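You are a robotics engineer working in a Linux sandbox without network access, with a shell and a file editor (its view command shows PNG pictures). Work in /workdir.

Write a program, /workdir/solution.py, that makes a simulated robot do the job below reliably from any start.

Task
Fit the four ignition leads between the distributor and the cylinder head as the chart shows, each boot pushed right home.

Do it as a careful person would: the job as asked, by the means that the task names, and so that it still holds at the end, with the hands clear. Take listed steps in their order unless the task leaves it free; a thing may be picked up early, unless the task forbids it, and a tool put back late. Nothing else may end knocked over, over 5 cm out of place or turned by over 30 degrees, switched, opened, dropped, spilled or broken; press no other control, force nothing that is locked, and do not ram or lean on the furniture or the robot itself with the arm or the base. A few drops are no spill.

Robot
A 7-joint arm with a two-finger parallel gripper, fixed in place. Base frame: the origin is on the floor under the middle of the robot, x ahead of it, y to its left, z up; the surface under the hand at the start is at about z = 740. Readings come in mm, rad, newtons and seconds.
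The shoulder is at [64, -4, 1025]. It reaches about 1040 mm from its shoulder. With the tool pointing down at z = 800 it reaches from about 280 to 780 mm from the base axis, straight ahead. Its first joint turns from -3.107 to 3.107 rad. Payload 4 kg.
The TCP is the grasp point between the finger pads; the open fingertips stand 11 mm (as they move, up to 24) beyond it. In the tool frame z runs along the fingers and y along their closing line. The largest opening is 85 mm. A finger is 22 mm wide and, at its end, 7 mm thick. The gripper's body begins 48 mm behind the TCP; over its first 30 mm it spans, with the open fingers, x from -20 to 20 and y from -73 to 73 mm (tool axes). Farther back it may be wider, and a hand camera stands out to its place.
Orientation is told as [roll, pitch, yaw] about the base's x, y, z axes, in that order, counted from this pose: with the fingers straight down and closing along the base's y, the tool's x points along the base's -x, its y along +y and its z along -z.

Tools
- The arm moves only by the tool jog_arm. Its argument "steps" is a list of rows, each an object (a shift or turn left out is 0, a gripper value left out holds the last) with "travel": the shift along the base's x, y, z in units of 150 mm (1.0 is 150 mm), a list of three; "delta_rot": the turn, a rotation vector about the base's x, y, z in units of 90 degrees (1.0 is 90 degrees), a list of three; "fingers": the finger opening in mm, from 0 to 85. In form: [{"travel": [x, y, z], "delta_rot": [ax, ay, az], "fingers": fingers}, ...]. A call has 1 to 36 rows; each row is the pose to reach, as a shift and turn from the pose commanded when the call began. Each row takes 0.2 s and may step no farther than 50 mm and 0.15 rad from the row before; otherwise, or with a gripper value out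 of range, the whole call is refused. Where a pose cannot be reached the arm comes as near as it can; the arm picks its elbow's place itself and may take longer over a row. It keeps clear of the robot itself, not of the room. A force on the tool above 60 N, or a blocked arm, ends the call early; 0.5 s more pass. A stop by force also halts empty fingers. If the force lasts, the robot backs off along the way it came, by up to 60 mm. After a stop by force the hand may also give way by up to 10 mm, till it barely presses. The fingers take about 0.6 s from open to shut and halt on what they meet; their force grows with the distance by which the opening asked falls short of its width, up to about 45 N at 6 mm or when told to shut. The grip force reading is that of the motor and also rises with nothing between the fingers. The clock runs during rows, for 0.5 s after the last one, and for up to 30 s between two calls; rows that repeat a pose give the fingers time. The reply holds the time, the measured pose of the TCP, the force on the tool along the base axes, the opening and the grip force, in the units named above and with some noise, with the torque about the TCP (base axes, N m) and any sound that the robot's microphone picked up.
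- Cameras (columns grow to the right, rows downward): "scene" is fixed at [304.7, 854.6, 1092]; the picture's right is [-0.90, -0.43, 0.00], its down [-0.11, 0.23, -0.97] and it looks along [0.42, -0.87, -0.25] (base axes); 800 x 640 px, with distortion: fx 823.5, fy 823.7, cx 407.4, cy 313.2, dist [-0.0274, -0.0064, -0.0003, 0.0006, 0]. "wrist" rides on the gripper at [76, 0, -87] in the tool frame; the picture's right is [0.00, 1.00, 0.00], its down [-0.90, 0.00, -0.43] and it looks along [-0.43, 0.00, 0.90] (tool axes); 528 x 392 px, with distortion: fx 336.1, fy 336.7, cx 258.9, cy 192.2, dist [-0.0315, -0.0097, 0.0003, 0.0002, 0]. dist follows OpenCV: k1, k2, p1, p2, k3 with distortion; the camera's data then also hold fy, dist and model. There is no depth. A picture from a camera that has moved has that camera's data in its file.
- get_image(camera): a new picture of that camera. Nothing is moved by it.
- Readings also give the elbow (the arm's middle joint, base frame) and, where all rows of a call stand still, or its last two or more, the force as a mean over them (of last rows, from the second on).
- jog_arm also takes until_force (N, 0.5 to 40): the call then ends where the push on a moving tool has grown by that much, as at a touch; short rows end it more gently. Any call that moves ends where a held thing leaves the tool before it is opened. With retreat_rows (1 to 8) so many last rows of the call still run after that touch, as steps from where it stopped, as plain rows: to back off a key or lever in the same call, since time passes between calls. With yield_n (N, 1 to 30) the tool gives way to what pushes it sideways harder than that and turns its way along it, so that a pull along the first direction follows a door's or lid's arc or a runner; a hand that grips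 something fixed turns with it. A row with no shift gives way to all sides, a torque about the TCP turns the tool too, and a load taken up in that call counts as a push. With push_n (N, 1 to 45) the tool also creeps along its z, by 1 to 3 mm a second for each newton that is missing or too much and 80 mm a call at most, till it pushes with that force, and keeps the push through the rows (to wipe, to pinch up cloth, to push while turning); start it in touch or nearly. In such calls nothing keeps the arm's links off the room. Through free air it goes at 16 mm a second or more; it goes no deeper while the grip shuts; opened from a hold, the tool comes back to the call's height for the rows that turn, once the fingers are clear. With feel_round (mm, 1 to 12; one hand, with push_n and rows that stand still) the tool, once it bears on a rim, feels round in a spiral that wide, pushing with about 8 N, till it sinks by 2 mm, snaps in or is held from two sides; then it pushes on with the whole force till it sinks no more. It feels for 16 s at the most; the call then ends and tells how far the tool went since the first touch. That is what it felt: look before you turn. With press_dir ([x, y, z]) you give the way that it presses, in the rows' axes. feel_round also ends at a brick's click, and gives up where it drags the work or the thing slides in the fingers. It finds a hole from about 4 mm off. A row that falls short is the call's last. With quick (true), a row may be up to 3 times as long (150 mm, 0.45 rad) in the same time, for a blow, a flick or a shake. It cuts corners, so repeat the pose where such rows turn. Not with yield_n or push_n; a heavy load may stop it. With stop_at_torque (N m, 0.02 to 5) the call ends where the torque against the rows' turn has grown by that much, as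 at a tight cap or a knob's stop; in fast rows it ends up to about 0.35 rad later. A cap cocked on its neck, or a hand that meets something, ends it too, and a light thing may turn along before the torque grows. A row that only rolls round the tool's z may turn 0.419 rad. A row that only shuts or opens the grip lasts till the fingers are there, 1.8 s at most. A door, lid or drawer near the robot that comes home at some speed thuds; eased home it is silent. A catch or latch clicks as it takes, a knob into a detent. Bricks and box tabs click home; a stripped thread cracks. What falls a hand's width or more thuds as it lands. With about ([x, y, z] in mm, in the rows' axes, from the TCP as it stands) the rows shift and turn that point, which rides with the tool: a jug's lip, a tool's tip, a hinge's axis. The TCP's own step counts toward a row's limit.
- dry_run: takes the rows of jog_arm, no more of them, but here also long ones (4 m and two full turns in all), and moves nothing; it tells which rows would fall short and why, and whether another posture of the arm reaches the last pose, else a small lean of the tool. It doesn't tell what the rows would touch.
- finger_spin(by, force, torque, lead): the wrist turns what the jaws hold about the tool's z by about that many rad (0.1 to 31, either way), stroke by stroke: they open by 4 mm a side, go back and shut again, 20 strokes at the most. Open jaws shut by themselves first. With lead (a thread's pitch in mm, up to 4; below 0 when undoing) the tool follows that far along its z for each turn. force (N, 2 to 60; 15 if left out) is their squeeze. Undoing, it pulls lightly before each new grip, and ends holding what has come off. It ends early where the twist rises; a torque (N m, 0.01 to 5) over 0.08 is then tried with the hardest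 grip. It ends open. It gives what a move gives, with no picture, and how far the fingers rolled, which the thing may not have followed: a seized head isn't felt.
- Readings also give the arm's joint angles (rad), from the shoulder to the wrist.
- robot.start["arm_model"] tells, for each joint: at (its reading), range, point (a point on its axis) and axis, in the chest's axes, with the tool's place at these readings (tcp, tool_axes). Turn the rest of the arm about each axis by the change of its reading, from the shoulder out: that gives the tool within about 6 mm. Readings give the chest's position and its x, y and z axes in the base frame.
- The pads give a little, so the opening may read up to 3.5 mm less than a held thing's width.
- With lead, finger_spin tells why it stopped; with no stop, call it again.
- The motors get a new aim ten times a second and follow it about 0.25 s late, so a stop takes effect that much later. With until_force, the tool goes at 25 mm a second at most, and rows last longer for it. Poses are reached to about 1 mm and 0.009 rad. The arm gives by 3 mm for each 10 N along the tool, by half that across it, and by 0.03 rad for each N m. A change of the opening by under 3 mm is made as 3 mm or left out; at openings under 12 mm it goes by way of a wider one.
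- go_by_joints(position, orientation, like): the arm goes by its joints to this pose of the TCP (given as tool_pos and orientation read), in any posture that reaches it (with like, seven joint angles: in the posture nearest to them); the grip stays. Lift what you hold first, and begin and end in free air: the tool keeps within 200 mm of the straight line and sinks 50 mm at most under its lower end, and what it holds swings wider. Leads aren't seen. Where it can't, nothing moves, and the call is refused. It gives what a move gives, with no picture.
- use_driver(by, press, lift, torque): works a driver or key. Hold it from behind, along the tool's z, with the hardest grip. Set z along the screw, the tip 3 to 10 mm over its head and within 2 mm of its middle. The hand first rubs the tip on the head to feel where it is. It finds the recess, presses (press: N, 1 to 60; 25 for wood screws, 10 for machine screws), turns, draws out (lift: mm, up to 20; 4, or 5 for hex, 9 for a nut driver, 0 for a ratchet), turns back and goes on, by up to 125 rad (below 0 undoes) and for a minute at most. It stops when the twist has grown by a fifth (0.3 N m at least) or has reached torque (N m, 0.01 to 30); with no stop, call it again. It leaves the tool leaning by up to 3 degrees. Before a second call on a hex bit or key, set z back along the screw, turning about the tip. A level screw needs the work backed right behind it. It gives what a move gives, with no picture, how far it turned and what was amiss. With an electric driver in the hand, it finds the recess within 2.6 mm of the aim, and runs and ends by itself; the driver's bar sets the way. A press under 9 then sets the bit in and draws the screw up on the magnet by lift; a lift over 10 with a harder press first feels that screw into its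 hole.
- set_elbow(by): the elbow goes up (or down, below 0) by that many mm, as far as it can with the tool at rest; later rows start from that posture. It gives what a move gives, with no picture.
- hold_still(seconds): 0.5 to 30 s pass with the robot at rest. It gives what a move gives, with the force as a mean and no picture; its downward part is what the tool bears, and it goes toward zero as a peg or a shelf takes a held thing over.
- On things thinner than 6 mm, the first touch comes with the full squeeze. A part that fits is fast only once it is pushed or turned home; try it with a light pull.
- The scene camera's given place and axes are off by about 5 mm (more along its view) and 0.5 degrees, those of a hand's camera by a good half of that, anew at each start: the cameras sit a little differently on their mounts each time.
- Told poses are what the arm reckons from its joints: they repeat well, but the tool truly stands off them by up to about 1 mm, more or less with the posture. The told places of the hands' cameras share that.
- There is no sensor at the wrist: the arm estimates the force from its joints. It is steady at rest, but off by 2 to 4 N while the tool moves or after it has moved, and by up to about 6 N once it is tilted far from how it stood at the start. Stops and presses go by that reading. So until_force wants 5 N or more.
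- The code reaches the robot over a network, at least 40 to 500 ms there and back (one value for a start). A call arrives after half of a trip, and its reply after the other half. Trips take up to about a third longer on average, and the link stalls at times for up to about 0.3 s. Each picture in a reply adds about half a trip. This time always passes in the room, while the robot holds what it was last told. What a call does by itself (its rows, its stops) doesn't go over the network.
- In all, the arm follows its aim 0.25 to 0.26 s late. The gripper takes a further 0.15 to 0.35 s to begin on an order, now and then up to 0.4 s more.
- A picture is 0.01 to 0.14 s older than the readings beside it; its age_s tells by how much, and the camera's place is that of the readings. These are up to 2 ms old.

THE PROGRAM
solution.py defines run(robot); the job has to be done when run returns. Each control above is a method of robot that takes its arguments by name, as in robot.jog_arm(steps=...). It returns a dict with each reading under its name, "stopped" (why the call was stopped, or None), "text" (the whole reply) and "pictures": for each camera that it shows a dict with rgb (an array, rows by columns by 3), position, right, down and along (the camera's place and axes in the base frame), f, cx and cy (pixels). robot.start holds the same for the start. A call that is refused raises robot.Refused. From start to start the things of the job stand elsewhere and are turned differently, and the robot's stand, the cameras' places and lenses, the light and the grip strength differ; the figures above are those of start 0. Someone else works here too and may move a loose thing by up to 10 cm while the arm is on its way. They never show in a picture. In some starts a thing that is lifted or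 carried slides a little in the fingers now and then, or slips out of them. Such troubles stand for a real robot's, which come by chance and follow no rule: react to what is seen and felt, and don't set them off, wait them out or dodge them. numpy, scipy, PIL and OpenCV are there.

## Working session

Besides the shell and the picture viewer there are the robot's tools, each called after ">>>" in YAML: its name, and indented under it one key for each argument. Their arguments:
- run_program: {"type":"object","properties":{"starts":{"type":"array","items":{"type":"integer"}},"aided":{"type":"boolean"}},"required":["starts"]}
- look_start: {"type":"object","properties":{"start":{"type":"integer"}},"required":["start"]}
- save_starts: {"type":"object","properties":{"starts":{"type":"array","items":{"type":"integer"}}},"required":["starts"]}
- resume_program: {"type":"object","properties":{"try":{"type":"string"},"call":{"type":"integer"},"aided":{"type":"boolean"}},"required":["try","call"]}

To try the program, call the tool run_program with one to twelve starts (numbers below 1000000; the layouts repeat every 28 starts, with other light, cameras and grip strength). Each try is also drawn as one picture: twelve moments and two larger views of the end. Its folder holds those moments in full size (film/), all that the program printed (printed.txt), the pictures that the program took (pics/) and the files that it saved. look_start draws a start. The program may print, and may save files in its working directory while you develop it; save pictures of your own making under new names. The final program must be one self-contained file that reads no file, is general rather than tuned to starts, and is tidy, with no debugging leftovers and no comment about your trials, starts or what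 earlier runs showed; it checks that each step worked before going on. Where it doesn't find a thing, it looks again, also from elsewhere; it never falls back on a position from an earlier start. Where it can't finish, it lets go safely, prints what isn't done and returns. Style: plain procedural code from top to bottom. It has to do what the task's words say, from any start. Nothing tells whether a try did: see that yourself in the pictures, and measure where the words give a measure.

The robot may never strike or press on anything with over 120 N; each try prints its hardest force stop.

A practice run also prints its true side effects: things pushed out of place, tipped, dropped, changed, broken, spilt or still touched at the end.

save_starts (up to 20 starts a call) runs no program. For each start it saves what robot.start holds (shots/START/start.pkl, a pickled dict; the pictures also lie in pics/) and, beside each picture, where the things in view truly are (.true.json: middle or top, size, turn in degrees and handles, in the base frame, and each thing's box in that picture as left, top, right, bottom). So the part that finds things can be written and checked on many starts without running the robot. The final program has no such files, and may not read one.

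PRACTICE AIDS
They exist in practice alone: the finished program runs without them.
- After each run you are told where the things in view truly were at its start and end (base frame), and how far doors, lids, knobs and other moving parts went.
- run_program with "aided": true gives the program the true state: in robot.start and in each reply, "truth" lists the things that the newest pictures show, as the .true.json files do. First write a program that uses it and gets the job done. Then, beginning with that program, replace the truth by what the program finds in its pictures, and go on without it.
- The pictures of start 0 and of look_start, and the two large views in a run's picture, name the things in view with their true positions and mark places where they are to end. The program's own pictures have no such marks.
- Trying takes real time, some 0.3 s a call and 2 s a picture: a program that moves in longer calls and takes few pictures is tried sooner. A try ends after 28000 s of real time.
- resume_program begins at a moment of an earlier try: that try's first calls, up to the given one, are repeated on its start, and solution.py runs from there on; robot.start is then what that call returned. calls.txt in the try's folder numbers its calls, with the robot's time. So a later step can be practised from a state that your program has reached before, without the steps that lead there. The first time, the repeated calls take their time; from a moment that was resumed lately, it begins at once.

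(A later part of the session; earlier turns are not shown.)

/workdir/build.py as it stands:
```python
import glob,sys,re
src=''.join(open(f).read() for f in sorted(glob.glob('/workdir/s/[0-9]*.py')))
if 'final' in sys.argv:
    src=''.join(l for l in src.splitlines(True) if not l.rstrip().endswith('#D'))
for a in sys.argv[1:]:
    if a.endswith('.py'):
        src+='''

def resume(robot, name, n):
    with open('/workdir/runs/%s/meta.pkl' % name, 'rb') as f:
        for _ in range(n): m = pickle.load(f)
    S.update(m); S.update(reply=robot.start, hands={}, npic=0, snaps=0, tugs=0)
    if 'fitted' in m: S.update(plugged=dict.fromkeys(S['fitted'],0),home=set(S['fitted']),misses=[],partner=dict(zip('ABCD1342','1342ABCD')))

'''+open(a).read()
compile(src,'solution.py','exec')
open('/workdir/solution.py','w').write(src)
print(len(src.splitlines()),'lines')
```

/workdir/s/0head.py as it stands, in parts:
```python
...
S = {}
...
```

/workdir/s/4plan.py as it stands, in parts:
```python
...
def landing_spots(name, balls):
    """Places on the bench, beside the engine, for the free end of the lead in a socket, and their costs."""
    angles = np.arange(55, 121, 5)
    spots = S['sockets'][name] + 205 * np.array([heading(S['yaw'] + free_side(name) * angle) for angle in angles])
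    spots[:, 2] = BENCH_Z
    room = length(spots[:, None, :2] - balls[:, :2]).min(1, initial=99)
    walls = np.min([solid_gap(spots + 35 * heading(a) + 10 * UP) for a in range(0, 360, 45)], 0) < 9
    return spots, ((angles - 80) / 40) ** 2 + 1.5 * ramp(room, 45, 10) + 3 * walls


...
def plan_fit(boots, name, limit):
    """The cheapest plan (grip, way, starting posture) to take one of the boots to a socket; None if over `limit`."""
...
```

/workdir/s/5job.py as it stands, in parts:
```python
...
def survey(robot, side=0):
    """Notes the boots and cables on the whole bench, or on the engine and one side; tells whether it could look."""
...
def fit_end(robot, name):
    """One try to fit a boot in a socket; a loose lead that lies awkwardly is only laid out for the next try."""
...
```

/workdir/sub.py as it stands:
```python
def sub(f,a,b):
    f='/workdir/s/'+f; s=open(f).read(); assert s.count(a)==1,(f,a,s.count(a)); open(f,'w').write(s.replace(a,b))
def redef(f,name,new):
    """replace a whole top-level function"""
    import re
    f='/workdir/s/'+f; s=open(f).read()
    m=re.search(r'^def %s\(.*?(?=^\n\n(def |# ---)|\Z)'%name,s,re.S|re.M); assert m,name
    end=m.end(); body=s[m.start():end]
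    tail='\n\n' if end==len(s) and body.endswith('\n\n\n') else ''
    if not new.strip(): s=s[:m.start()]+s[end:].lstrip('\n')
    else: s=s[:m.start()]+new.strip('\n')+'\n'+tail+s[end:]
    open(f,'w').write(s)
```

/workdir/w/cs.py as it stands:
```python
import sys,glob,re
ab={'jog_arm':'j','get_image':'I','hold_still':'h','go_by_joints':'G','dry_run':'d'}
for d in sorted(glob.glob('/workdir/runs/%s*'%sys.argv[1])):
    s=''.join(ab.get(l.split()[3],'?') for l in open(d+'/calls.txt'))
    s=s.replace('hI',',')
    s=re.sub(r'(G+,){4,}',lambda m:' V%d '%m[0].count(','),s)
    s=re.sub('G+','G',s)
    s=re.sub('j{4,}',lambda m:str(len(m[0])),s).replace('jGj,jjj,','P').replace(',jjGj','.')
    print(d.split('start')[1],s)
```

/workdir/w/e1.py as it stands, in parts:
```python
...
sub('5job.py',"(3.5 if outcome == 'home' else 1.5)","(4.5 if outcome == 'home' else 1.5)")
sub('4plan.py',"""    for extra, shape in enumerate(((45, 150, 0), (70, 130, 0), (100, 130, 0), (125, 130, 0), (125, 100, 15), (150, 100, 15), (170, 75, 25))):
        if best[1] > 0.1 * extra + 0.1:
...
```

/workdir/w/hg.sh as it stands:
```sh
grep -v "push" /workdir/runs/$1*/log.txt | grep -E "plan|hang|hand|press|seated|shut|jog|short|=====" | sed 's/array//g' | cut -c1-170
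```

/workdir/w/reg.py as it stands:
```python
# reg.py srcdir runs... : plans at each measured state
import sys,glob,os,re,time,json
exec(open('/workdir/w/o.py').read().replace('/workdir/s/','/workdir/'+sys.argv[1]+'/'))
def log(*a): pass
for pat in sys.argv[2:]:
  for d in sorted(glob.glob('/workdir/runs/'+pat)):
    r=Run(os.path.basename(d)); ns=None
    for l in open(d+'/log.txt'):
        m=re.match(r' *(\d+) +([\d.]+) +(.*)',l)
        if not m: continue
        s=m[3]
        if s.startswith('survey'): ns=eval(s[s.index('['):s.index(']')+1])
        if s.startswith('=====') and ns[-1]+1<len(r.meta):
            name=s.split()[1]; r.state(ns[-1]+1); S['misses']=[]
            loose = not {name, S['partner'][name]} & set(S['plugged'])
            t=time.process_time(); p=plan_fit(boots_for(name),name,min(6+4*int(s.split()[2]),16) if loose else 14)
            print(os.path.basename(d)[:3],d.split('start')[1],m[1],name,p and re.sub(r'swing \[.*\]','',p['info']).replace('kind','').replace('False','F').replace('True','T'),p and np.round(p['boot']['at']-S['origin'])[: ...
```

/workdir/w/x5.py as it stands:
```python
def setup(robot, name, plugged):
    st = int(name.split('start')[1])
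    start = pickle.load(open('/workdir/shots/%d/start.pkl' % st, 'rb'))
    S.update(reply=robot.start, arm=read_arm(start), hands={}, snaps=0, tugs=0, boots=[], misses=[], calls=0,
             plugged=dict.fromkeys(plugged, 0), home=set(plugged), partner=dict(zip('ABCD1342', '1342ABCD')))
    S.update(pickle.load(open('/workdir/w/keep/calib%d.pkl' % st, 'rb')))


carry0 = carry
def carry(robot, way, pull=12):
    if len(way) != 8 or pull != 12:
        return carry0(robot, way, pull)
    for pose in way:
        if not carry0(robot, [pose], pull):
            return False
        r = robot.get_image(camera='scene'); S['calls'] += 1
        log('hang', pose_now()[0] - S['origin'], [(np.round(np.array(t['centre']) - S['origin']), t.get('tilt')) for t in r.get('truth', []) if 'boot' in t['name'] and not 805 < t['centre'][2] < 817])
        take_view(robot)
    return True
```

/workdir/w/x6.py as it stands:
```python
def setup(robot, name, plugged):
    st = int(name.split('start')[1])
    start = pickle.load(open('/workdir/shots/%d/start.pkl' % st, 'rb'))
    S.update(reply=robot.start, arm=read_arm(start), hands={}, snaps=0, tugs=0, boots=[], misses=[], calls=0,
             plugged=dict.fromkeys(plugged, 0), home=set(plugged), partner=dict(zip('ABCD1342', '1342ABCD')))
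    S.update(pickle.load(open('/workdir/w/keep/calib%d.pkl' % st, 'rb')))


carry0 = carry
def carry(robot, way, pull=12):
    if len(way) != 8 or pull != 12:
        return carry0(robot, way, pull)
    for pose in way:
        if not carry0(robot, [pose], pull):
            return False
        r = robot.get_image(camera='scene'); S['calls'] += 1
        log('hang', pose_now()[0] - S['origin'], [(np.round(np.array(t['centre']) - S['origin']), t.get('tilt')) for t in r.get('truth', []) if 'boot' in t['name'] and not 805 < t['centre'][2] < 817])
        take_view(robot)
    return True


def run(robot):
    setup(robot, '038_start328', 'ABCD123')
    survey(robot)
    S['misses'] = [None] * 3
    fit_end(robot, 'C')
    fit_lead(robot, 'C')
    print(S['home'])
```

View /workdir/w/a.png

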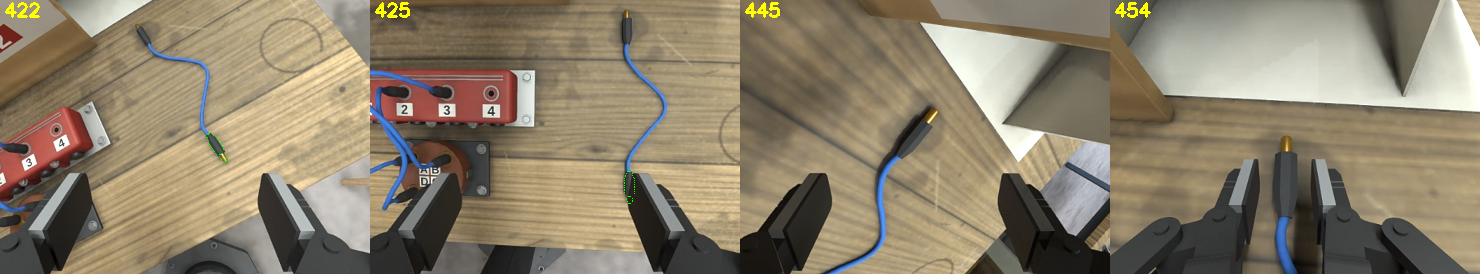

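```bash
cd /workdir && python3 - <<'E'
exec(open('sub.py').read())
sub('4plan.py',"np.arange(55, 121, 5)","np.arange(55, 101, 5)")
E
cp runs/050_start277/calib.pkl w/keep/calib277.pkl; sed -n 417,421p runs/050_start277/calls.txt | tr '\n' ';'; (cat w/x5.py; cat <<'E'
def run(robot):
    setup(robot, '050_start277', 'ABD123')
    survey(robot)
    S['misses'] = [None]
    global boots_for
    old = boots_for
    boots_for = lambda name: [max(old(name), key=lambda b: b['at'][0])]
    fit_end(robot, 'C')
    boots_for = old
    survey(robot, -1)
    plan_fit(boots_for('4'), '4', 14)
E
) > w/x6.py; python3 build.py w/x6.py
```

```text
417 788.0 s jog_arm;418 789.3 s go_by_joints;419 790.9 s jog_arm;420 797.1 s go_by_joints;421 798.3 s hold_still;1707 lines
```

>>> resume_program:
  try: "050_start277"
  call: 419
  aided: true

```text
start 277: the program ran to its end; ended at 922 s after 56 calls; force stops 0; side effects: none; picture: runs/052_start277/film.png
truly, at the start (base frame, mm): ignition lead middle [516.0, 187.0, 744.0]; ignition lead boot middle [401.0, 119.0, 747.0], turned 110.0 degrees; ignition lead boot middle [649.0, 211.0, 747.0], turned 110.0 degrees; ignition lead middle [569.0, 330.0, 744.0]; ignition lead boot middle [436.0, 319.0, 747.0], turned 84.0 degrees; ignition lead boot middle [698.0, 293.0, 747.0], turned 84.0 degrees; ignition lead middle [597.0, -175.0, 749.0]; ignition lead boot middle [463.0, -199.0, 748.0], turned 111.0 degrees; ignition lead boot middle [711.0, -108.0, 748.0], turned 108.0 degrees; ignition lead middle [608.0, -331.0, 744.0]; ignition lead boot middle [474.0, -315.0, 747.0], turned 94.0 degrees; ignition lead boot middle [737.0, -297.0, 747.0], turned 94.0 degrees
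truly, at the end (base frame, mm): ignition lead middle [552.0, 90.0, 876.0]; ignition lead boot middle [523.0, 38.0, 809.0], turned 83.0 degrees; ignition lead boot middle [624.0, 112.0, 815.0], turned 154.0 degrees; ignition lead middle [592.0, -2.0, 878.0]; ignition lead boot middle [624.0, -24.0, 815.0], turned 48.0 degrees; ignition lead boot middle [523.0, -18.0, 809.0], turned -126.0 degrees; ignition lead middle [540.0, 17.0, 874.0]; ignition lead boot middle [467.0, 38.0, 809.0], turned -51.0 degrees; ignition lead boot middle [624.0, 44.0, 815.0], turned -75.0 degrees; ignition lead middle [559.0, -325.0, 744.0]; ignition lead boot middle [421.0, -315.0, 747.0], turned 98.0 degrees; ignition lead boot middle [695.0, -301.0, 747.0], turned 88.0 degrees
```

```bash
cd /workdir && sh w/hg.sh $(ls runs | tail -1) | grep -vE "hand|shut" | sed 's/  */ /g' | cut -c1-150
```

```text
 21 826.7 plan C 110 57 None
 21 826.7 shift plan 176 (((70, False, 5.8), 0.9166666666666666, np.float64(0.3), np.float64(0.4980313250876959), np.float64(0.045171779369928625), -3
 56 921.9 plan 4 298 9 ('kind (65, False, 5.8) w 28 grip 1.00 static 1.91 carry 0.00 strain 0.08 about 22 swing [ 741. -260. 740.] lean 210', ([ 408.6
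```

```bash
cd /workdir && ls runs/*/meta.pkl | cut -d/ -f2 | cut -d_ -f1 | uniq -c | tail -22 | head -12 | tr '\n' ' '; sed -i "s/if s.startswith('=====') and/if s.startswith('=====') and s.split()[1] in 'ABCD' and/" w/reg.py; export OMP_NUM_THREADS=1; (timeout 560 python3 w/reg.py s_bak7 '028*' '029*' '030*' > w/reg_old.txt 2>&1 &) ; timeout 560 python3 w/reg.py s '028*' '029*' '030*' > w/reg_new.txt 2>&1; sleep 5; wc -l w/reg_*.txt; python3 - <<'E'
import re
def rd(f):
    o={}
    for l in open(f):
        k=tuple(l.split()[:4]); m=re.search(r'static (\S+) carry (\S+) strain (\S+)',l)
        o[k]=m and round(sum(map(float,m.groups())),1)
    return o
a,b=rd('/workdir/w/reg_old.txt'),rd('/workdir/w/reg_new.txt')
print('none',sum(v is None for v in a.values()),sum(v is None for v in b.values()))
print([(k[1],k[3],a[k],b[k]) for k in a if k in b and (a[k] is None or b[k] is None or abs(a[k]-b[k])>1.2)])
E
```

```text
     12 016      12 017       1 018      12 020      12 021       8 022       1 023      12 024       3 028       1 029       9 030       1 036    78 w/reg_new.txt
   78 w/reg_old.txt
  156 total
none 14 13
[('216', 'B', None, 5.2), ('216', 'C', None, None), ('216', 'C', 6.7, 4.9), ('216', 'C', 2.2, 0.9), ('216', 'C', 2.2, 0.9), ('216', 'C', 2.2, 0.9), ('48', 'C', None, None), ('76', 'C', None, None), ('76', 'C', 8.0, 6.8), ('76', 'C', 4.4, 3.1), ('104', 'C', None, None), ('104', 'C', 1.7, 0.3), ('104', 'C', 1.8, 0.4), ('132', 'C', None, None), ('160', 'C', None, None), ('188', 'C', None, None), ('188', 'C', 7.3, 4.2), ('20', 'C', None, None), ('20', 'C', 5.3, 3.6), ('216', 'B', None, None), ('216', 'C', None, None), ('48', 'C', None, None), ('48', 'C', 6.2, 4.4), ('76', 'B', None, None), ('76', 'C', None, None), ('76', 'C', 6.8, 4.9)]
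```

```bash
cd /workdir && export OMP_NUM_THREADS=1; (timeout 560 python3 w/reg.py s_bak7 '020*' '021*' '022*' > w/reg_old.txt 2>&1 &) ; timeout 560 python3 w/reg.py s '020*' '021*' '022*' > w/reg_new.txt 2>&1; sleep 10; wc -l w/reg_*.txt; cat > w/rc.py <<'E'
import re
def rd(f):
    o={}
    for l in open(f):
        k=tuple(l.split()[:4]); m=re.search(r'static (\S+) carry (\S+) strain (\S+)',l)
        o[k]=m and round(sum(map(float,m.groups())),1)
    return o
a,b=rd('/workdir/w/reg_old.txt'),rd('/workdir/w/reg_new.txt')
print('none',sum(v is None for v in a.values()),sum(v is None for v in b.values()))
print([(k[1],k[3],a[k],b[k]) for k in a if k in b and a[k]!=b[k] and (a[k] is None or b[k] is None or abs(a[k]-b[k])>1.2)])
E
python3 w/rc.py
```

```text
  150 w/reg_new.txt
  150 w/reg_old.txt
  300 total
none 8 8
[('127', 'C', 6.0, 4.7), ('160', 'C', 6.4, 4.5), ('160', 'C', 3.2, 1.8), ('160', 'C', 7.0, 3.7), ('160', 'C', 5.5, 3.7), ('160', 'C', 6.9, 3.7), ('160', 'C', 7.1, 3.7), ('160', 'C', 7.1, 3.7)]
```

```bash
cd /workdir && python3 build.py final && python3 w/lint.py | head -1 && cp solution.py solution_final_v5.py && cp -r s s_bak9; diff solution.py solution_final_v4.py
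```

```text
1607 lines
unused top {'run'}
1020c1020
<     angles = np.arange(55, 101, 5)
---
>     angles = np.arange(55, 121, 5)
```

>>> run_program:
  starts: [285,286,287,288,289,290,291,292,293,294,295,296]

```text
start 285: the program ran to its end; ended at 1246 s after 664 calls; force stops 0; side effects: none; picture: runs/053_start285/film.png
truly, at the start (base frame, mm): ignition lead middle [705.0, 94.0, 753.0]; ignition lead boot middle [568.0, 111.0, 747.0], turned 73.0 degrees; ignition lead boot middle [820.0, 34.0, 747.0], turned 72.0 degrees; ignition lead middle [677.0, 280.0, 744.0]; ignition lead boot middle [543.0, 280.0, 747.0], turned 80.0 degrees; ignition lead boot middle [802.0, 232.0, 747.0], turned 79.0 degrees; ignition lead middle [689.0, -270.0, 744.0]; ignition lead boot middle [558.0, -239.0, 747.0], turned 87.0 degrees; ignition lead boot middle [822.0, -252.0, 747.0], turned 87.0 degrees; ignition lead middle [688.0, -392.0, 744.0]; ignition lead boot middle [560.0, -349.0, 747.0], turned 82.0 degrees; ignition lead boot middle [822.0, -385.0, 747.0], turned 82.0 degrees
truly, at the end (base frame, mm): ignition lead middle [648.0, -112.0, 875.0]; ignition lead boot middle [724.0, -143.0, 815.0], turned 7.0 degrees; ignition lead boot middle [567.0, -68.0, 809.0], turned -124.0 degrees; ignition lead middle [698.0, 17.0, 869.0]; ignition lead boot middle [724.0, 62.0, 815.0], turned -98.0 degrees; ignition lead boot middle [623.0, -12.0, 809.0], turned -68.0 degrees; ignition lead middle [651.0, 9.0, 873.0]; ignition lead boot middle [724.0, -6.0, 815.0], turned 145.0 degrees; ignition lead boot middle [567.0, -12.0, 809.0], turned 98.0 degrees; ignition lead middle [662.0, -81.0, 880.0]; ignition lead boot middle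 [622.0, -68.0, 809.0], turned 36.0 degrees; ignition lead boot middle [724.0, -74.0, 815.0], turned -113.0 degrees
Lead A-1 is fitted.
Lead B-3 is fitted.
Lead C-4 is fitted.
Lead D-2 is fitted.

start 286: the program ran to its end; ended at 1402 s after 690 calls; force stops 0; side effects: none; picture: runs/053_start286/film.png
truly, at the start (base frame, mm): ignition lead middle [636.0, 282.0, 744.0]; ignition lead boot middle [513.0, 229.0, 747.0], turned 103.0 degrees; ignition lead boot middle [771.0, 288.0, 747.0], turned 103.0 degrees; ignition lead middle [698.0, 406.0, 744.0]; ignition lead boot middle [565.0, 420.0, 747.0], turned 73.0 degrees; ignition lead boot middle [818.0, 345.0, 747.0], turned 73.0 degrees; ignition lead middle [671.0, -96.0, 744.0]; ignition lead boot middle [550.0, -35.0, 747.0], turned 74.0 degrees; ignition lead boot middle [804.0, -109.0, 747.0], turned 74.0 degrees; ignition lead middle [684.0, -195.0, 744.0]; ignition lead boot middle [552.0, -169.0, 747.0], turned 90.0 degrees; ignition lead boot middle [816.0, -171.0, 747.0], turned 90.0 degrees
truly, at the end (base frame, mm): ignition lead middle [636.0, 32.0, 869.0]; ignition lead boot middle [724.0, 8.0, 815.0], turned 64.0 degrees; ignition lead boot middle [567.0, 82.0, 809.0], turned 173.0 degrees; ignition lead middle [694.0, 162.0, 878.0]; ignition lead boot middle [724.0, 212.0, 815.0], turned -112.0 degrees; ignition lead boot middle [623.0, 138.0, 809.0], turned -53.0 degrees; ignition lead middle [640.0, 123.0, 869.0]; ignition lead boot middle [567.0, 138.0, 809.0], turned -21.0 degrees; ignition lead boot middle [724.0, 144.0, 815.0], turned -112.0 degrees; ignition lead middle [690.0, 100.0, 878.0]; ignition lead boot middle [623.0, 82.0, 809.0],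 turned 68.0 degrees; ignition lead boot middle [724.0, 76.0, 815.0], turned -125.0 degrees
Lead A-1 is fitted.
Lead B-3 is fitted.
Lead C-4 is fitted.
Lead D-2 is fitted.

start 287: the program ran to its end; ended at 1059 s after 645 calls; force stops 0; side effects: none; picture: runs/053_start287/film.png
truly, at the start (base frame, mm): ignition lead middle [639.0, 318.0, 744.0]; ignition lead boot middle [520.0, 258.0, 747.0], turned 107.0 degrees; ignition lead boot middle [773.0, 333.0, 747.0], turned 107.0 degrees; ignition lead middle [627.0, 412.0, 744.0]; ignition lead boot middle [494.0, 396.0, 747.0], turned 86.0 degrees; ignition lead boot middle [757.0, 379.0, 747.0], turned 86.0 degrees; ignition lead middle [656.0, -108.0, 744.0]; ignition lead boot middle [524.0, -80.0, 747.0], turned 89.0 degrees; ignition lead middle [713.0, -213.0, 744.0]; ignition lead boot middle [578.0, -204.0, 747.0], turned 97.0 degrees; ignition lead boot middle [840.0, -172.0, 747.0], turned 97.0 degrees
truly, at the end (base frame, mm): ignition lead middle [697.0, 164.0, 866.0]; ignition lead boot middle [724.0, 212.0, 815.0], turned -115.0 degrees; ignition lead boot middle [623.0, 138.0, 809.0], turned -53.0 degrees; ignition lead middle [637.0, 33.0, 867.0]; ignition lead boot middle [724.0, 8.0, 815.0], turned 54.0 degrees; ignition lead boot middle [567.0, 82.0, 809.0], turned 173.0 degrees; ignition lead middle [687.0, 104.0, 879.0]; ignition lead boot middle [623.0, 82.0, 809.0], turned 69.0 degrees; ignition lead boot middle [724.0, 76.0, 815.0], turned -127.0 degrees; ignition lead middle [650.0, 159.0, 873.0]; ignition lead boot middle [724.0, 144.0, 815.0], turned 161.0 degrees; ignition lead boot middle [567.0, 138.0, 809.0], turned 98.0 degrees
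Lead A-1 is fitted.
Lead B-3 is fitted.
Lead C-4 is fitted.
Lead D-2 is fitted.

start 288: the program ran to its end; ended at 1222 s after 604 calls; force stops 0; side effects: none; picture: runs/053_start288/film.png
truly, at the start (base frame, mm): ignition lead middle [657.0, 260.0, 744.0]; ignition lead boot middle [525.0, 235.0, 747.0], turned 91.0 degrees; ignition lead boot middle [789.0, 238.0, 747.0], turned 91.0 degrees; ignition lead middle [680.0, 329.0, 744.0]; ignition lead boot middle [551.0, 295.0, 747.0], turned 94.0 degrees; ignition lead boot middle [814.0, 315.0, 747.0], turned 94.0 degrees; ignition lead middle [672.0, -173.0, 744.0]; ignition lead boot middle [543.0, -137.0, 747.0], turned 85.0 degrees; ignition lead boot middle [806.0, -159.0, 747.0], turned 85.0 degrees; ignition lead middle [707.0, -292.0, 744.0]; ignition lead boot middle [573.0, -297.0, 747.0], turned 103.0 degrees; ignition lead boot middle [830.0, -238.0, 747.0], turned 103.0 degrees
truly, at the end (base frame, mm): ignition lead middle [637.0, -67.0, 869.0]; ignition lead boot middle [724.0, -92.0, 815.0], turned 50.0 degrees; ignition lead boot middle [567.0, -18.0, 809.0], turned 174.0 degrees; ignition lead middle [694.0, 61.0, 878.0]; ignition lead boot middle [724.0, 112.0, 815.0], turned -98.0 degrees; ignition lead boot middle [623.0, 38.0, 809.0], turned -53.0 degrees; ignition lead middle [640.0, 22.0, 871.0]; ignition lead boot middle [567.0, 38.0, 809.0], turned -38.0 degrees; ignition lead boot middle [724.0, 44.0, 815.0], turned -99.0 degrees; ignition lead middle [692.0, 1.0, 873.0]; ignition lead boot middle [623.0, -18.0, 809.0], turned 54.0 degrees; ignition lead boot middle [724.0, -24.0, 815.0], turned -154.0 degrees
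Lead A-1 is fitted.
Lead B-3 is fitted.
Lead C-4 is fitted.
Lead D-2 is fitted.

start 289: the program ran to its end; ended at 1056 s after 587 calls; force stops 0; side effects: none; picture: runs/053_start289/film.png
truly, at the start (base frame, mm): ignition lead middle [660.0, 188.0, 744.0]; ignition lead boot middle [540.0, 128.0, 747.0], turned 106.0 degrees; ignition lead boot middle [793.0, 202.0, 747.0], turned 106.0 degrees; ignition lead middle [645.0, 276.0, 744.0]; ignition lead boot middle [515.0, 243.0, 747.0], turned 94.0 degrees; ignition lead boot middle [779.0, 260.0, 747.0], turned 94.0 degrees; ignition lead middle [675.0, -238.0, 744.0]; ignition lead boot middle [544.0, -203.0, 747.0], turned 85.0 degrees; ignition lead boot middle [808.0, -224.0, 747.0], turned 85.0 degrees; ignition lead middle [698.0, -343.0, 744.0]; ignition lead boot middle [564.0, -345.0, 747.0], turned 101.0 degrees; ignition lead boot middle [823.0, -294.0, 747.0], turned 101.0 degrees
truly, at the end (base frame, mm): ignition lead middle [656.0, -42.0, 869.0]; ignition lead boot middle [724.0, -92.0, 815.0], turned 12.0 degrees; ignition lead boot middle [567.0, -18.0, 809.0], turned -126.0 degrees; ignition lead middle [698.0, 66.0, 867.0]; ignition lead boot middle [724.0, 112.0, 815.0], turned -100.0 degrees; ignition lead boot middle [623.0, 38.0, 809.0], turned -39.0 degrees; ignition lead middle [691.0, 2.0, 874.0]; ignition lead boot middle [623.0, -18.0, 809.0], turned 53.0 degrees; ignition lead boot middle [724.0, -24.0, 815.0], turned -154.0 degrees; ignition lead middle [649.0, 59.0, 873.0]; ignition lead boot middle [724.0, 44.0, 815.0], turned 157.0 degrees; ignition lead boot middle [567.0, 38.0, 809.0], turned 98.0 degrees
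Lead A-1 is fitted.
Lead B-3 is fitted.
Lead C-4 is fitted.
Lead D-2 is fitted.

start 290: the program ran to its end; ended at 1095 s after 581 calls; force stops 0; side effects: none; picture: runs/053_start290/film.png
truly, at the start (base frame, mm): ignition lead middle [618.0, 131.0, 745.0]; ignition lead boot middle [496.0, 68.0, 747.0], turned 104.0 degrees; ignition lead boot middle [753.0, 152.0, 747.0], turned 109.0 degrees; ignition lead middle [598.0, 307.0, 744.0]; ignition lead boot middle [478.0, 247.0, 747.0], turned 106.0 degrees; ignition lead boot middle [732.0, 320.0, 747.0], turned 106.0 degrees; ignition lead middle [650.0, -206.0, 748.0]; ignition lead boot middle [516.0, -193.0, 748.0], turned 95.0 degrees; ignition lead boot middle [779.0, -173.0, 748.0], turned 88.0 degrees; ignition lead middle [617.0, -375.0, 744.0]; ignition lead boot middle [482.0, -376.0, 747.0], turned 101.0 degrees; ignition lead boot middle [741.0, -326.0, 747.0], turned 101.0 degrees
truly, at the end (base frame, mm): ignition lead middle [600.0, 41.0, 878.0]; ignition lead boot middle [573.0, -12.0, 809.0], turned 83.0 degrees; ignition lead boot middle [674.0, 62.0, 815.0], turned 135.0 degrees; ignition lead middle [606.0, -92.0, 869.0]; ignition lead boot middle [674.0, -142.0, 815.0], turned 27.0 degrees; ignition lead boot middle [517.0, -68.0, 809.0], turned -127.0 degrees; ignition lead middle [590.0, -31.0, 874.0]; ignition lead boot middle [517.0, -12.0, 809.0], turned -51.0 degrees; ignition lead boot middle [674.0, -6.0, 815.0], turned -88.0 degrees; ignition lead middle [642.0, -52.0, 876.0]; ignition lead boot middle [573.0, -68.0, 809.0], turned 54.0 degrees; ignition lead boot middle [674.0, -74.0, 815.0], turned -140.0 degrees
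Lead A-1 is fitted.
Lead B-3 is fitted.
Lead C-4 is fitted.
Lead D-2 is fitted.

start 291: the program ran to its end; ended at 1066 s after 619 calls; force stops 0; side effects: none; picture: runs/053_start291/film.png
truly, at the start (base frame, mm): ignition lead middle [646.0, 210.0, 744.0]; ignition lead boot middle [530.0, 143.0, 747.0], turned 110.0 degrees; ignition lead boot middle [778.0, 232.0, 747.0], turned 110.0 degrees; ignition lead middle [695.0, 317.0, 744.0]; ignition lead boot middle [562.0, 303.0, 747.0], turned 86.0 degrees; ignition lead boot middle [825.0, 283.0, 747.0], turned 86.0 degrees; ignition lead middle [624.0, -193.0, 744.0]; ignition lead boot middle [493.0, -162.0, 747.0], turned 87.0 degrees; ignition lead boot middle [757.0, -174.0, 747.0], turned 87.0 degrees; ignition lead middle [662.0, -318.0, 744.0]; ignition lead boot middle [528.0, -318.0, 747.0], turned 101.0 degrees; ignition lead boot middle [787.0, -270.0, 747.0], turned 101.0 degrees
truly, at the end (base frame, mm): ignition lead middle [698.0, 65.0, 867.0]; ignition lead boot middle [724.0, 112.0, 815.0], turned -107.0 degrees; ignition lead boot middle [623.0, 38.0, 809.0], turned -53.0 degrees; ignition lead middle [656.0, -42.0, 870.0]; ignition lead boot middle [724.0, -92.0, 815.0], turned 22.0 degrees; ignition lead boot middle [567.0, -18.0, 809.0], turned -127.0 degrees; ignition lead middle [690.0, 2.0, 876.0]; ignition lead boot middle [623.0, -18.0, 809.0], turned 54.0 degrees; ignition lead boot middle [724.0, -24.0, 815.0], turned -133.0 degrees; ignition lead middle [650.0, 59.0, 873.0]; ignition lead boot middle [724.0, 44.0, 815.0], turned 160.0 degrees; ignition lead boot middle [567.0, 38.0, 809.0], turned 98.0 degrees
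Lead A-1 is fitted.
Lead B-3 is fitted.
Lead C-4 is fitted.
Lead D-2 is fitted.

start 292: the program ran to its end; ended at 1044 s after 588 calls; force stops 0; side effects: none; picture: runs/053_start292/film.png
truly, at the start (base frame, mm): ignition lead middle [709.0, 151.0, 744.0]; ignition lead boot middle [594.0, 83.0, 747.0], turned 110.0 degrees; ignition lead boot middle [842.0, 175.0, 747.0], turned 110.0 degrees; ignition lead middle [701.0, 261.0, 744.0]; ignition lead boot middle [573.0, 223.0, 747.0], turned 96.0 degrees; ignition lead boot middle [835.0, 251.0, 747.0], turned 96.0 degrees; ignition lead middle [684.0, -205.0, 749.0]; ignition lead boot middle [555.0, -163.0, 748.0], turned 82.0 degrees; ignition lead boot middle [816.0, -201.0, 748.0], turned 79.0 degrees; ignition lead middle [675.0, -360.0, 744.0]; ignition lead boot middle [545.0, -328.0, 747.0], turned 87.0 degrees; ignition lead boot middle [808.0, -343.0, 747.0], turned 87.0 degrees
truly, at the end (base frame, mm): ignition lead middle [657.0, -92.0, 868.0]; ignition lead boot middle [724.0, -142.0, 815.0], turned 2.0 degrees; ignition lead boot middle [567.0, -68.0, 809.0], turned -127.0 degrees; ignition lead middle [698.0, 16.0, 866.0]; ignition lead boot middle [724.0, 62.0, 815.0], turned -80.0 degrees; ignition lead boot middle [623.0, -12.0, 809.0], turned -53.0 degrees; ignition lead middle [684.0, -49.0, 881.0]; ignition lead boot middle [623.0, -68.0, 809.0], turned 56.0 degrees; ignition lead boot middle [724.0, -74.0, 815.0], turned -138.0 degrees; ignition lead middle [650.0, 10.0, 872.0]; ignition lead boot middle [724.0, -6.0, 815.0], turned 156.0 degrees; ignition lead boot middle [567.0, -12.0, 809.0], turned 98.0 degrees
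Lead A-1 is fitted.
Lead B-3 is fitted.
Lead C-4 is fitted.
Lead D-2 is fitted.

start 293: the program ran to its end; ended at 1112 s after 597 calls; force stops 0; side effects: none; picture: runs/053_start293/film.png
truly, at the start (base frame, mm): ignition lead middle [624.0, 127.0, 749.0]; ignition lead boot middle [492.0, 92.0, 748.0], turned 97.0 degrees; ignition lead boot middle [759.0, 129.0, 748.0], turned 99.0 degrees; ignition lead middle [672.0, 306.0, 744.0]; ignition lead boot middle [552.0, 247.0, 747.0], turned 106.0 degrees; ignition lead boot middle [806.0, 319.0, 747.0], turned 106.0 degrees; ignition lead middle [657.0, -170.0, 753.0]; ignition lead boot middle [518.0, -178.0, 747.0], turned 104.0 degrees; ignition lead boot middle [774.0, -113.0, 747.0], turned 104.0 degrees; ignition lead middle [642.0, -326.0, 744.0]; ignition lead boot middle [508.0, -307.0, 747.0], turned 92.0 degrees; ignition lead boot middle [772.0, -296.0, 747.0], turned 92.0 degrees
truly, at the end (base frame, mm): ignition lead middle [588.0, -112.0, 872.0]; ignition lead boot middle [674.0, -142.0, 815.0], turned 69.0 degrees; ignition lead boot middle [517.0, -68.0, 809.0], turned -128.0 degrees; ignition lead middle [648.0, 15.0, 867.0]; ignition lead boot middle [674.0, 62.0, 815.0], turned -98.0 degrees; ignition lead boot middle [573.0, -12.0, 809.0], turned -53.0 degrees; ignition lead middle [633.0, -47.0, 880.0]; ignition lead boot middle [573.0, -68.0, 809.0], turned 53.0 degrees; ignition lead boot middle [674.0, -74.0, 815.0], turned -141.0 degrees; ignition lead middle [600.0, 10.0, 873.0]; ignition lead boot middle [674.0, -6.0, 815.0], turned 160.0 degrees; ignition lead boot middle [517.0, -12.0, 809.0], turned 98.0 degrees
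Lead A-1 is fitted.
Lead B-3 is fitted.
Lead C-4 is fitted.
Lead D-2 is fitted.

start 294: the program ran to its end; ended at 1043 s after 578 calls; force stops 0; side effects: none; picture: runs/053_start294/film.png
truly, at the start (base frame, mm): ignition lead middle [528.0, 181.0, 744.0]; ignition lead boot middle [405.0, 129.0, 747.0], turned 102.0 degrees; ignition lead boot middle [663.0, 186.0, 747.0], turned 102.0 degrees; ignition lead middle [535.0, 265.0, 744.0]; ignition lead boot middle [403.0, 240.0, 747.0], turned 90.0 degrees; ignition lead boot middle [667.0, 241.0, 747.0], turned 90.0 degrees; ignition lead middle [577.0, -231.0, 744.0]; ignition lead boot middle [457.0, -171.0, 747.0], turned 74.0 degrees; ignition lead boot middle [711.0, -243.0, 747.0], turned 74.0 degrees; ignition lead middle [566.0, -315.0, 744.0]; ignition lead boot middle [434.0, -293.0, 747.0], turned 91.0 degrees; ignition lead boot middle [698.0, -287.0, 747.0], turned 91.0 degrees
truly, at the end (base frame, mm): ignition lead middle [553.0, 41.0, 877.0]; ignition lead boot middle [523.0, -12.0, 809.0], turned 83.0 degrees; ignition lead boot middle [624.0, 62.0, 815.0], turned 139.0 degrees; ignition lead middle [556.0, -93.0, 871.0]; ignition lead boot middle [624.0, -142.0, 815.0], turned 44.0 degrees; ignition lead boot middle [467.0, -68.0, 809.0], turned -126.0 degrees; ignition lead middle [540.0, -30.0, 874.0]; ignition lead boot middle [467.0, -12.0, 809.0], turned -52.0 degrees; ignition lead boot middle [624.0, -6.0, 815.0], turned -65.0 degrees; ignition lead middle [592.0, -50.0, 873.0]; ignition lead boot middle [523.0, -68.0, 809.0], turned 53.0 degrees; ignition lead boot middle [624.0, -74.0, 815.0], turned -155.0 degrees
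Lead A-1 is fitted.
Lead B-3 is fitted.
Lead C-4 is fitted.
Lead D-2 is fitted.

start 295: the program ran to its end; ended at 1026 s after 588 calls; force stops 0; side effects: none; picture: runs/053_start295/film.png
truly, at the start (base frame, mm): ignition lead middle [714.0, 238.0, 753.0]; ignition lead boot middle [579.0, 273.0, 747.0], turned 65.0 degrees; ignition lead boot middle [819.0, 162.0, 747.0], turned 64.0 degrees; ignition lead middle [686.0, 282.0, 744.0]; ignition lead boot middle [570.0, 216.0, 747.0], turned 109.0 degrees; ignition lead boot middle [819.0, 303.0, 747.0], turned 109.0 degrees; ignition lead middle [695.0, -40.0, 749.0]; ignition lead boot middle [557.0, -41.0, 748.0], turned 101.0 degrees; ignition lead boot middle [816.0, 11.0, 748.0], turned 99.0 degrees; ignition lead middle [645.0, -216.0, 744.0]; ignition lead boot middle [524.0, -158.0, 747.0], turned 75.0 degrees; ignition lead boot middle [779.0, -227.0, 747.0], turned 75.0 degrees
truly, at the end (base frame, mm): ignition lead middle [651.0, 186.0, 877.0]; ignition lead boot middle [623.0, 137.0, 809.0], turned 96.0 degrees; ignition lead boot middle [724.0, 211.0, 815.0], turned 147.0 degrees; ignition lead middle [655.0, 58.0, 869.0]; ignition lead boot middle [724.0, 8.0, 815.0], turned 20.0 degrees; ignition lead boot middle [567.0, 82.0, 809.0], turned -112.0 degrees; ignition lead middle [633.0, 119.0, 870.0]; ignition lead boot middle [567.0, 138.0, 809.0], turned -36.0 degrees; ignition lead boot middle [724.0, 144.0, 815.0], turned -107.0 degrees; ignition lead middle [688.0, 103.0, 877.0]; ignition lead boot middle [623.0, 82.0, 809.0], turned 68.0 degrees; ignition lead boot middle [724.0, 76.0, 815.0], turned -124.0 degrees
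Lead A-1 is fitted.
Lead B-3 is fitted.
Lead C-4 is fitted.
Lead D-2 is fitted.

start 296: the program ran to its end; ended at 1088 s after 605 calls; force stops 0; side effects: none; picture: runs/053_start296/film.png
truly, at the start (base frame, mm): ignition lead middle [644.0, 344.0, 744.0]; ignition lead boot middle [516.0, 304.0, 747.0], turned 97.0 degrees; ignition lead boot middle [778.0, 337.0, 747.0], turned 97.0 degrees; ignition lead middle [701.0, 450.0, 744.0]; ignition lead boot middle [567.0, 460.0, 747.0], turned 76.0 degrees; ignition lead boot middle [823.0, 394.0, 747.0], turned 76.0 degrees; ignition lead middle [629.0, -115.0, 744.0]; ignition lead boot middle [495.0, -99.0, 747.0], turned 94.0 degrees; ignition lead middle [657.0, -191.0, 744.0]; ignition lead boot middle [527.0, -154.0, 747.0], turned 85.0 degrees; ignition lead boot middle [790.0, -179.0, 747.0], turned 85.0 degrees
truly, at the end (base frame, mm): ignition lead middle [698.0, 165.0, 867.0]; ignition lead boot middle [724.0, 212.0, 815.0], turned -114.0 degrees; ignition lead boot middle [623.0, 138.0, 809.0], turned -53.0 degrees; ignition lead middle [637.0, 33.0, 871.0]; ignition lead boot middle [724.0, 8.0, 815.0], turned 68.0 degrees; ignition lead boot middle [567.0, 82.0, 809.0], turned -172.0 degrees; ignition lead middle [689.0, 99.0, 880.0]; ignition lead boot middle [623.0, 82.0, 809.0], turned 55.0 degrees; ignition lead boot middle [724.0, 75.0, 815.0], turned -113.0 degrees; ignition lead middle [650.0, 159.0, 874.0]; ignition lead boot middle [724.0, 144.0, 815.0], turned 158.0 degrees; ignition lead boot middle [567.0, 138.0, 809.0], turned 99.0 degrees
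Lead A-1 is fitted.
Lead B-3 is fitted.
Lead C-4 is fitted.
Lead D-2 is fitted.
```

```bash
cd /workdir && cmp solution.py solution_final_v5.py && echo same && python3 w/lint.py; wc -l solution.py; python3 w/cs.py 053
```

```text
same
unused top {'run'}
['arm', 'boots', 'hands', 'home', 'misses', 'mount', 'origin', 'partner', 'plugged', 'reply', 'snaps', 'sockets', 'tugs', 'yaw']
1607 solution.py
285  V15 Pjj,26. V7 Pj,25. V9 Pjj,9,8,21. V7 Pj,23. V9 Pjj,20. V7 Pj,24. V7 jG8. V9 Pjjj,22. V7 Pj,31. V7 G
286  V15 Pjj,23. V7 Pj,24. V9 Pjj,22. V7 Pj,24. V9 Pjj,10,9,9,9,10,30. V7 Pj,24. V7 jG8. V9 Pjjj,18,4 V7 Pj,25. V7 G
287  V15 Pjj,21. V7 Pj,25. V9 Pjj,19. V7 Pj,23. V9 Pjj,27. V7 Pj,24. V9 Pjjj,7,7,7,9,8,8,17. V7 Pj,25. V7 G
288  V16 Pjj,27. V7 Pj,25. V9 Pjj,21. V7 Pj,25. V9 Pjj,21. V7 Pj,24. V9 Pjjj,9,20. V7 Pj,23. V7 G
289  V15 Pjj,21. V7 Pj,23. V9 Pjj,19. V7 Pj,27. V9 Pjj,23. V7 Pj,23. V9 Pjjj,21. V7 Pj,23. V7 G
290  V15 Pjj,9,21. V7 Pj,22. V9 Pjj,19. V7 Pj,21. V9 Pjj,20. V7 Pj,20. V9 Pjjj,21. V7 Pj,24. V7 G
291  V15 Pjj,9,22. V7 Pj,24. V9 Pjj,19. V7 Pj,25. V9 Pjj,23. V7 Pj,24. V9 Pjjj,10,20. V7 Pj,24. V7 G
292  V15 Pjj,22. V7 Pj,25. V9 Pjj,19. V7 Pj,25. V9 Pjj,23. V7 Pj,24. V9 Pjjj,20. V7 Pj,22. V7 G
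293  V15 Pjj,24. V7 Pj,22. V9 Pjj,7,22. V7 Pj,25. V9 Pjj,20. V7 Pj,21. V9 Pjjj,21. V7 Pj,23. V7 G
294  V15 Pjj,20. V7 Pj,21. V9 Pjj,19. V7 Pj,23. V9 Pjj,20. V7 Pj,21. V9 Pjjj,24. V7 Pj,22. V7 G
295  V15 Pjj,22. V7 Pj,23. V9 Pjj,19. V7 Pj,24. V9 Pjj,23. V7 Pj,26. V9 Pjjj,26. V7 Pj,25. V7 G
296  V15 Pjj,22. V7 Pj,26. V9 Pjj,9,21. V7 Pj,31. V9 Pjj,20. V7 Pj,32. V9 Pjjj,21. V7 Pj,23. V7 G
```

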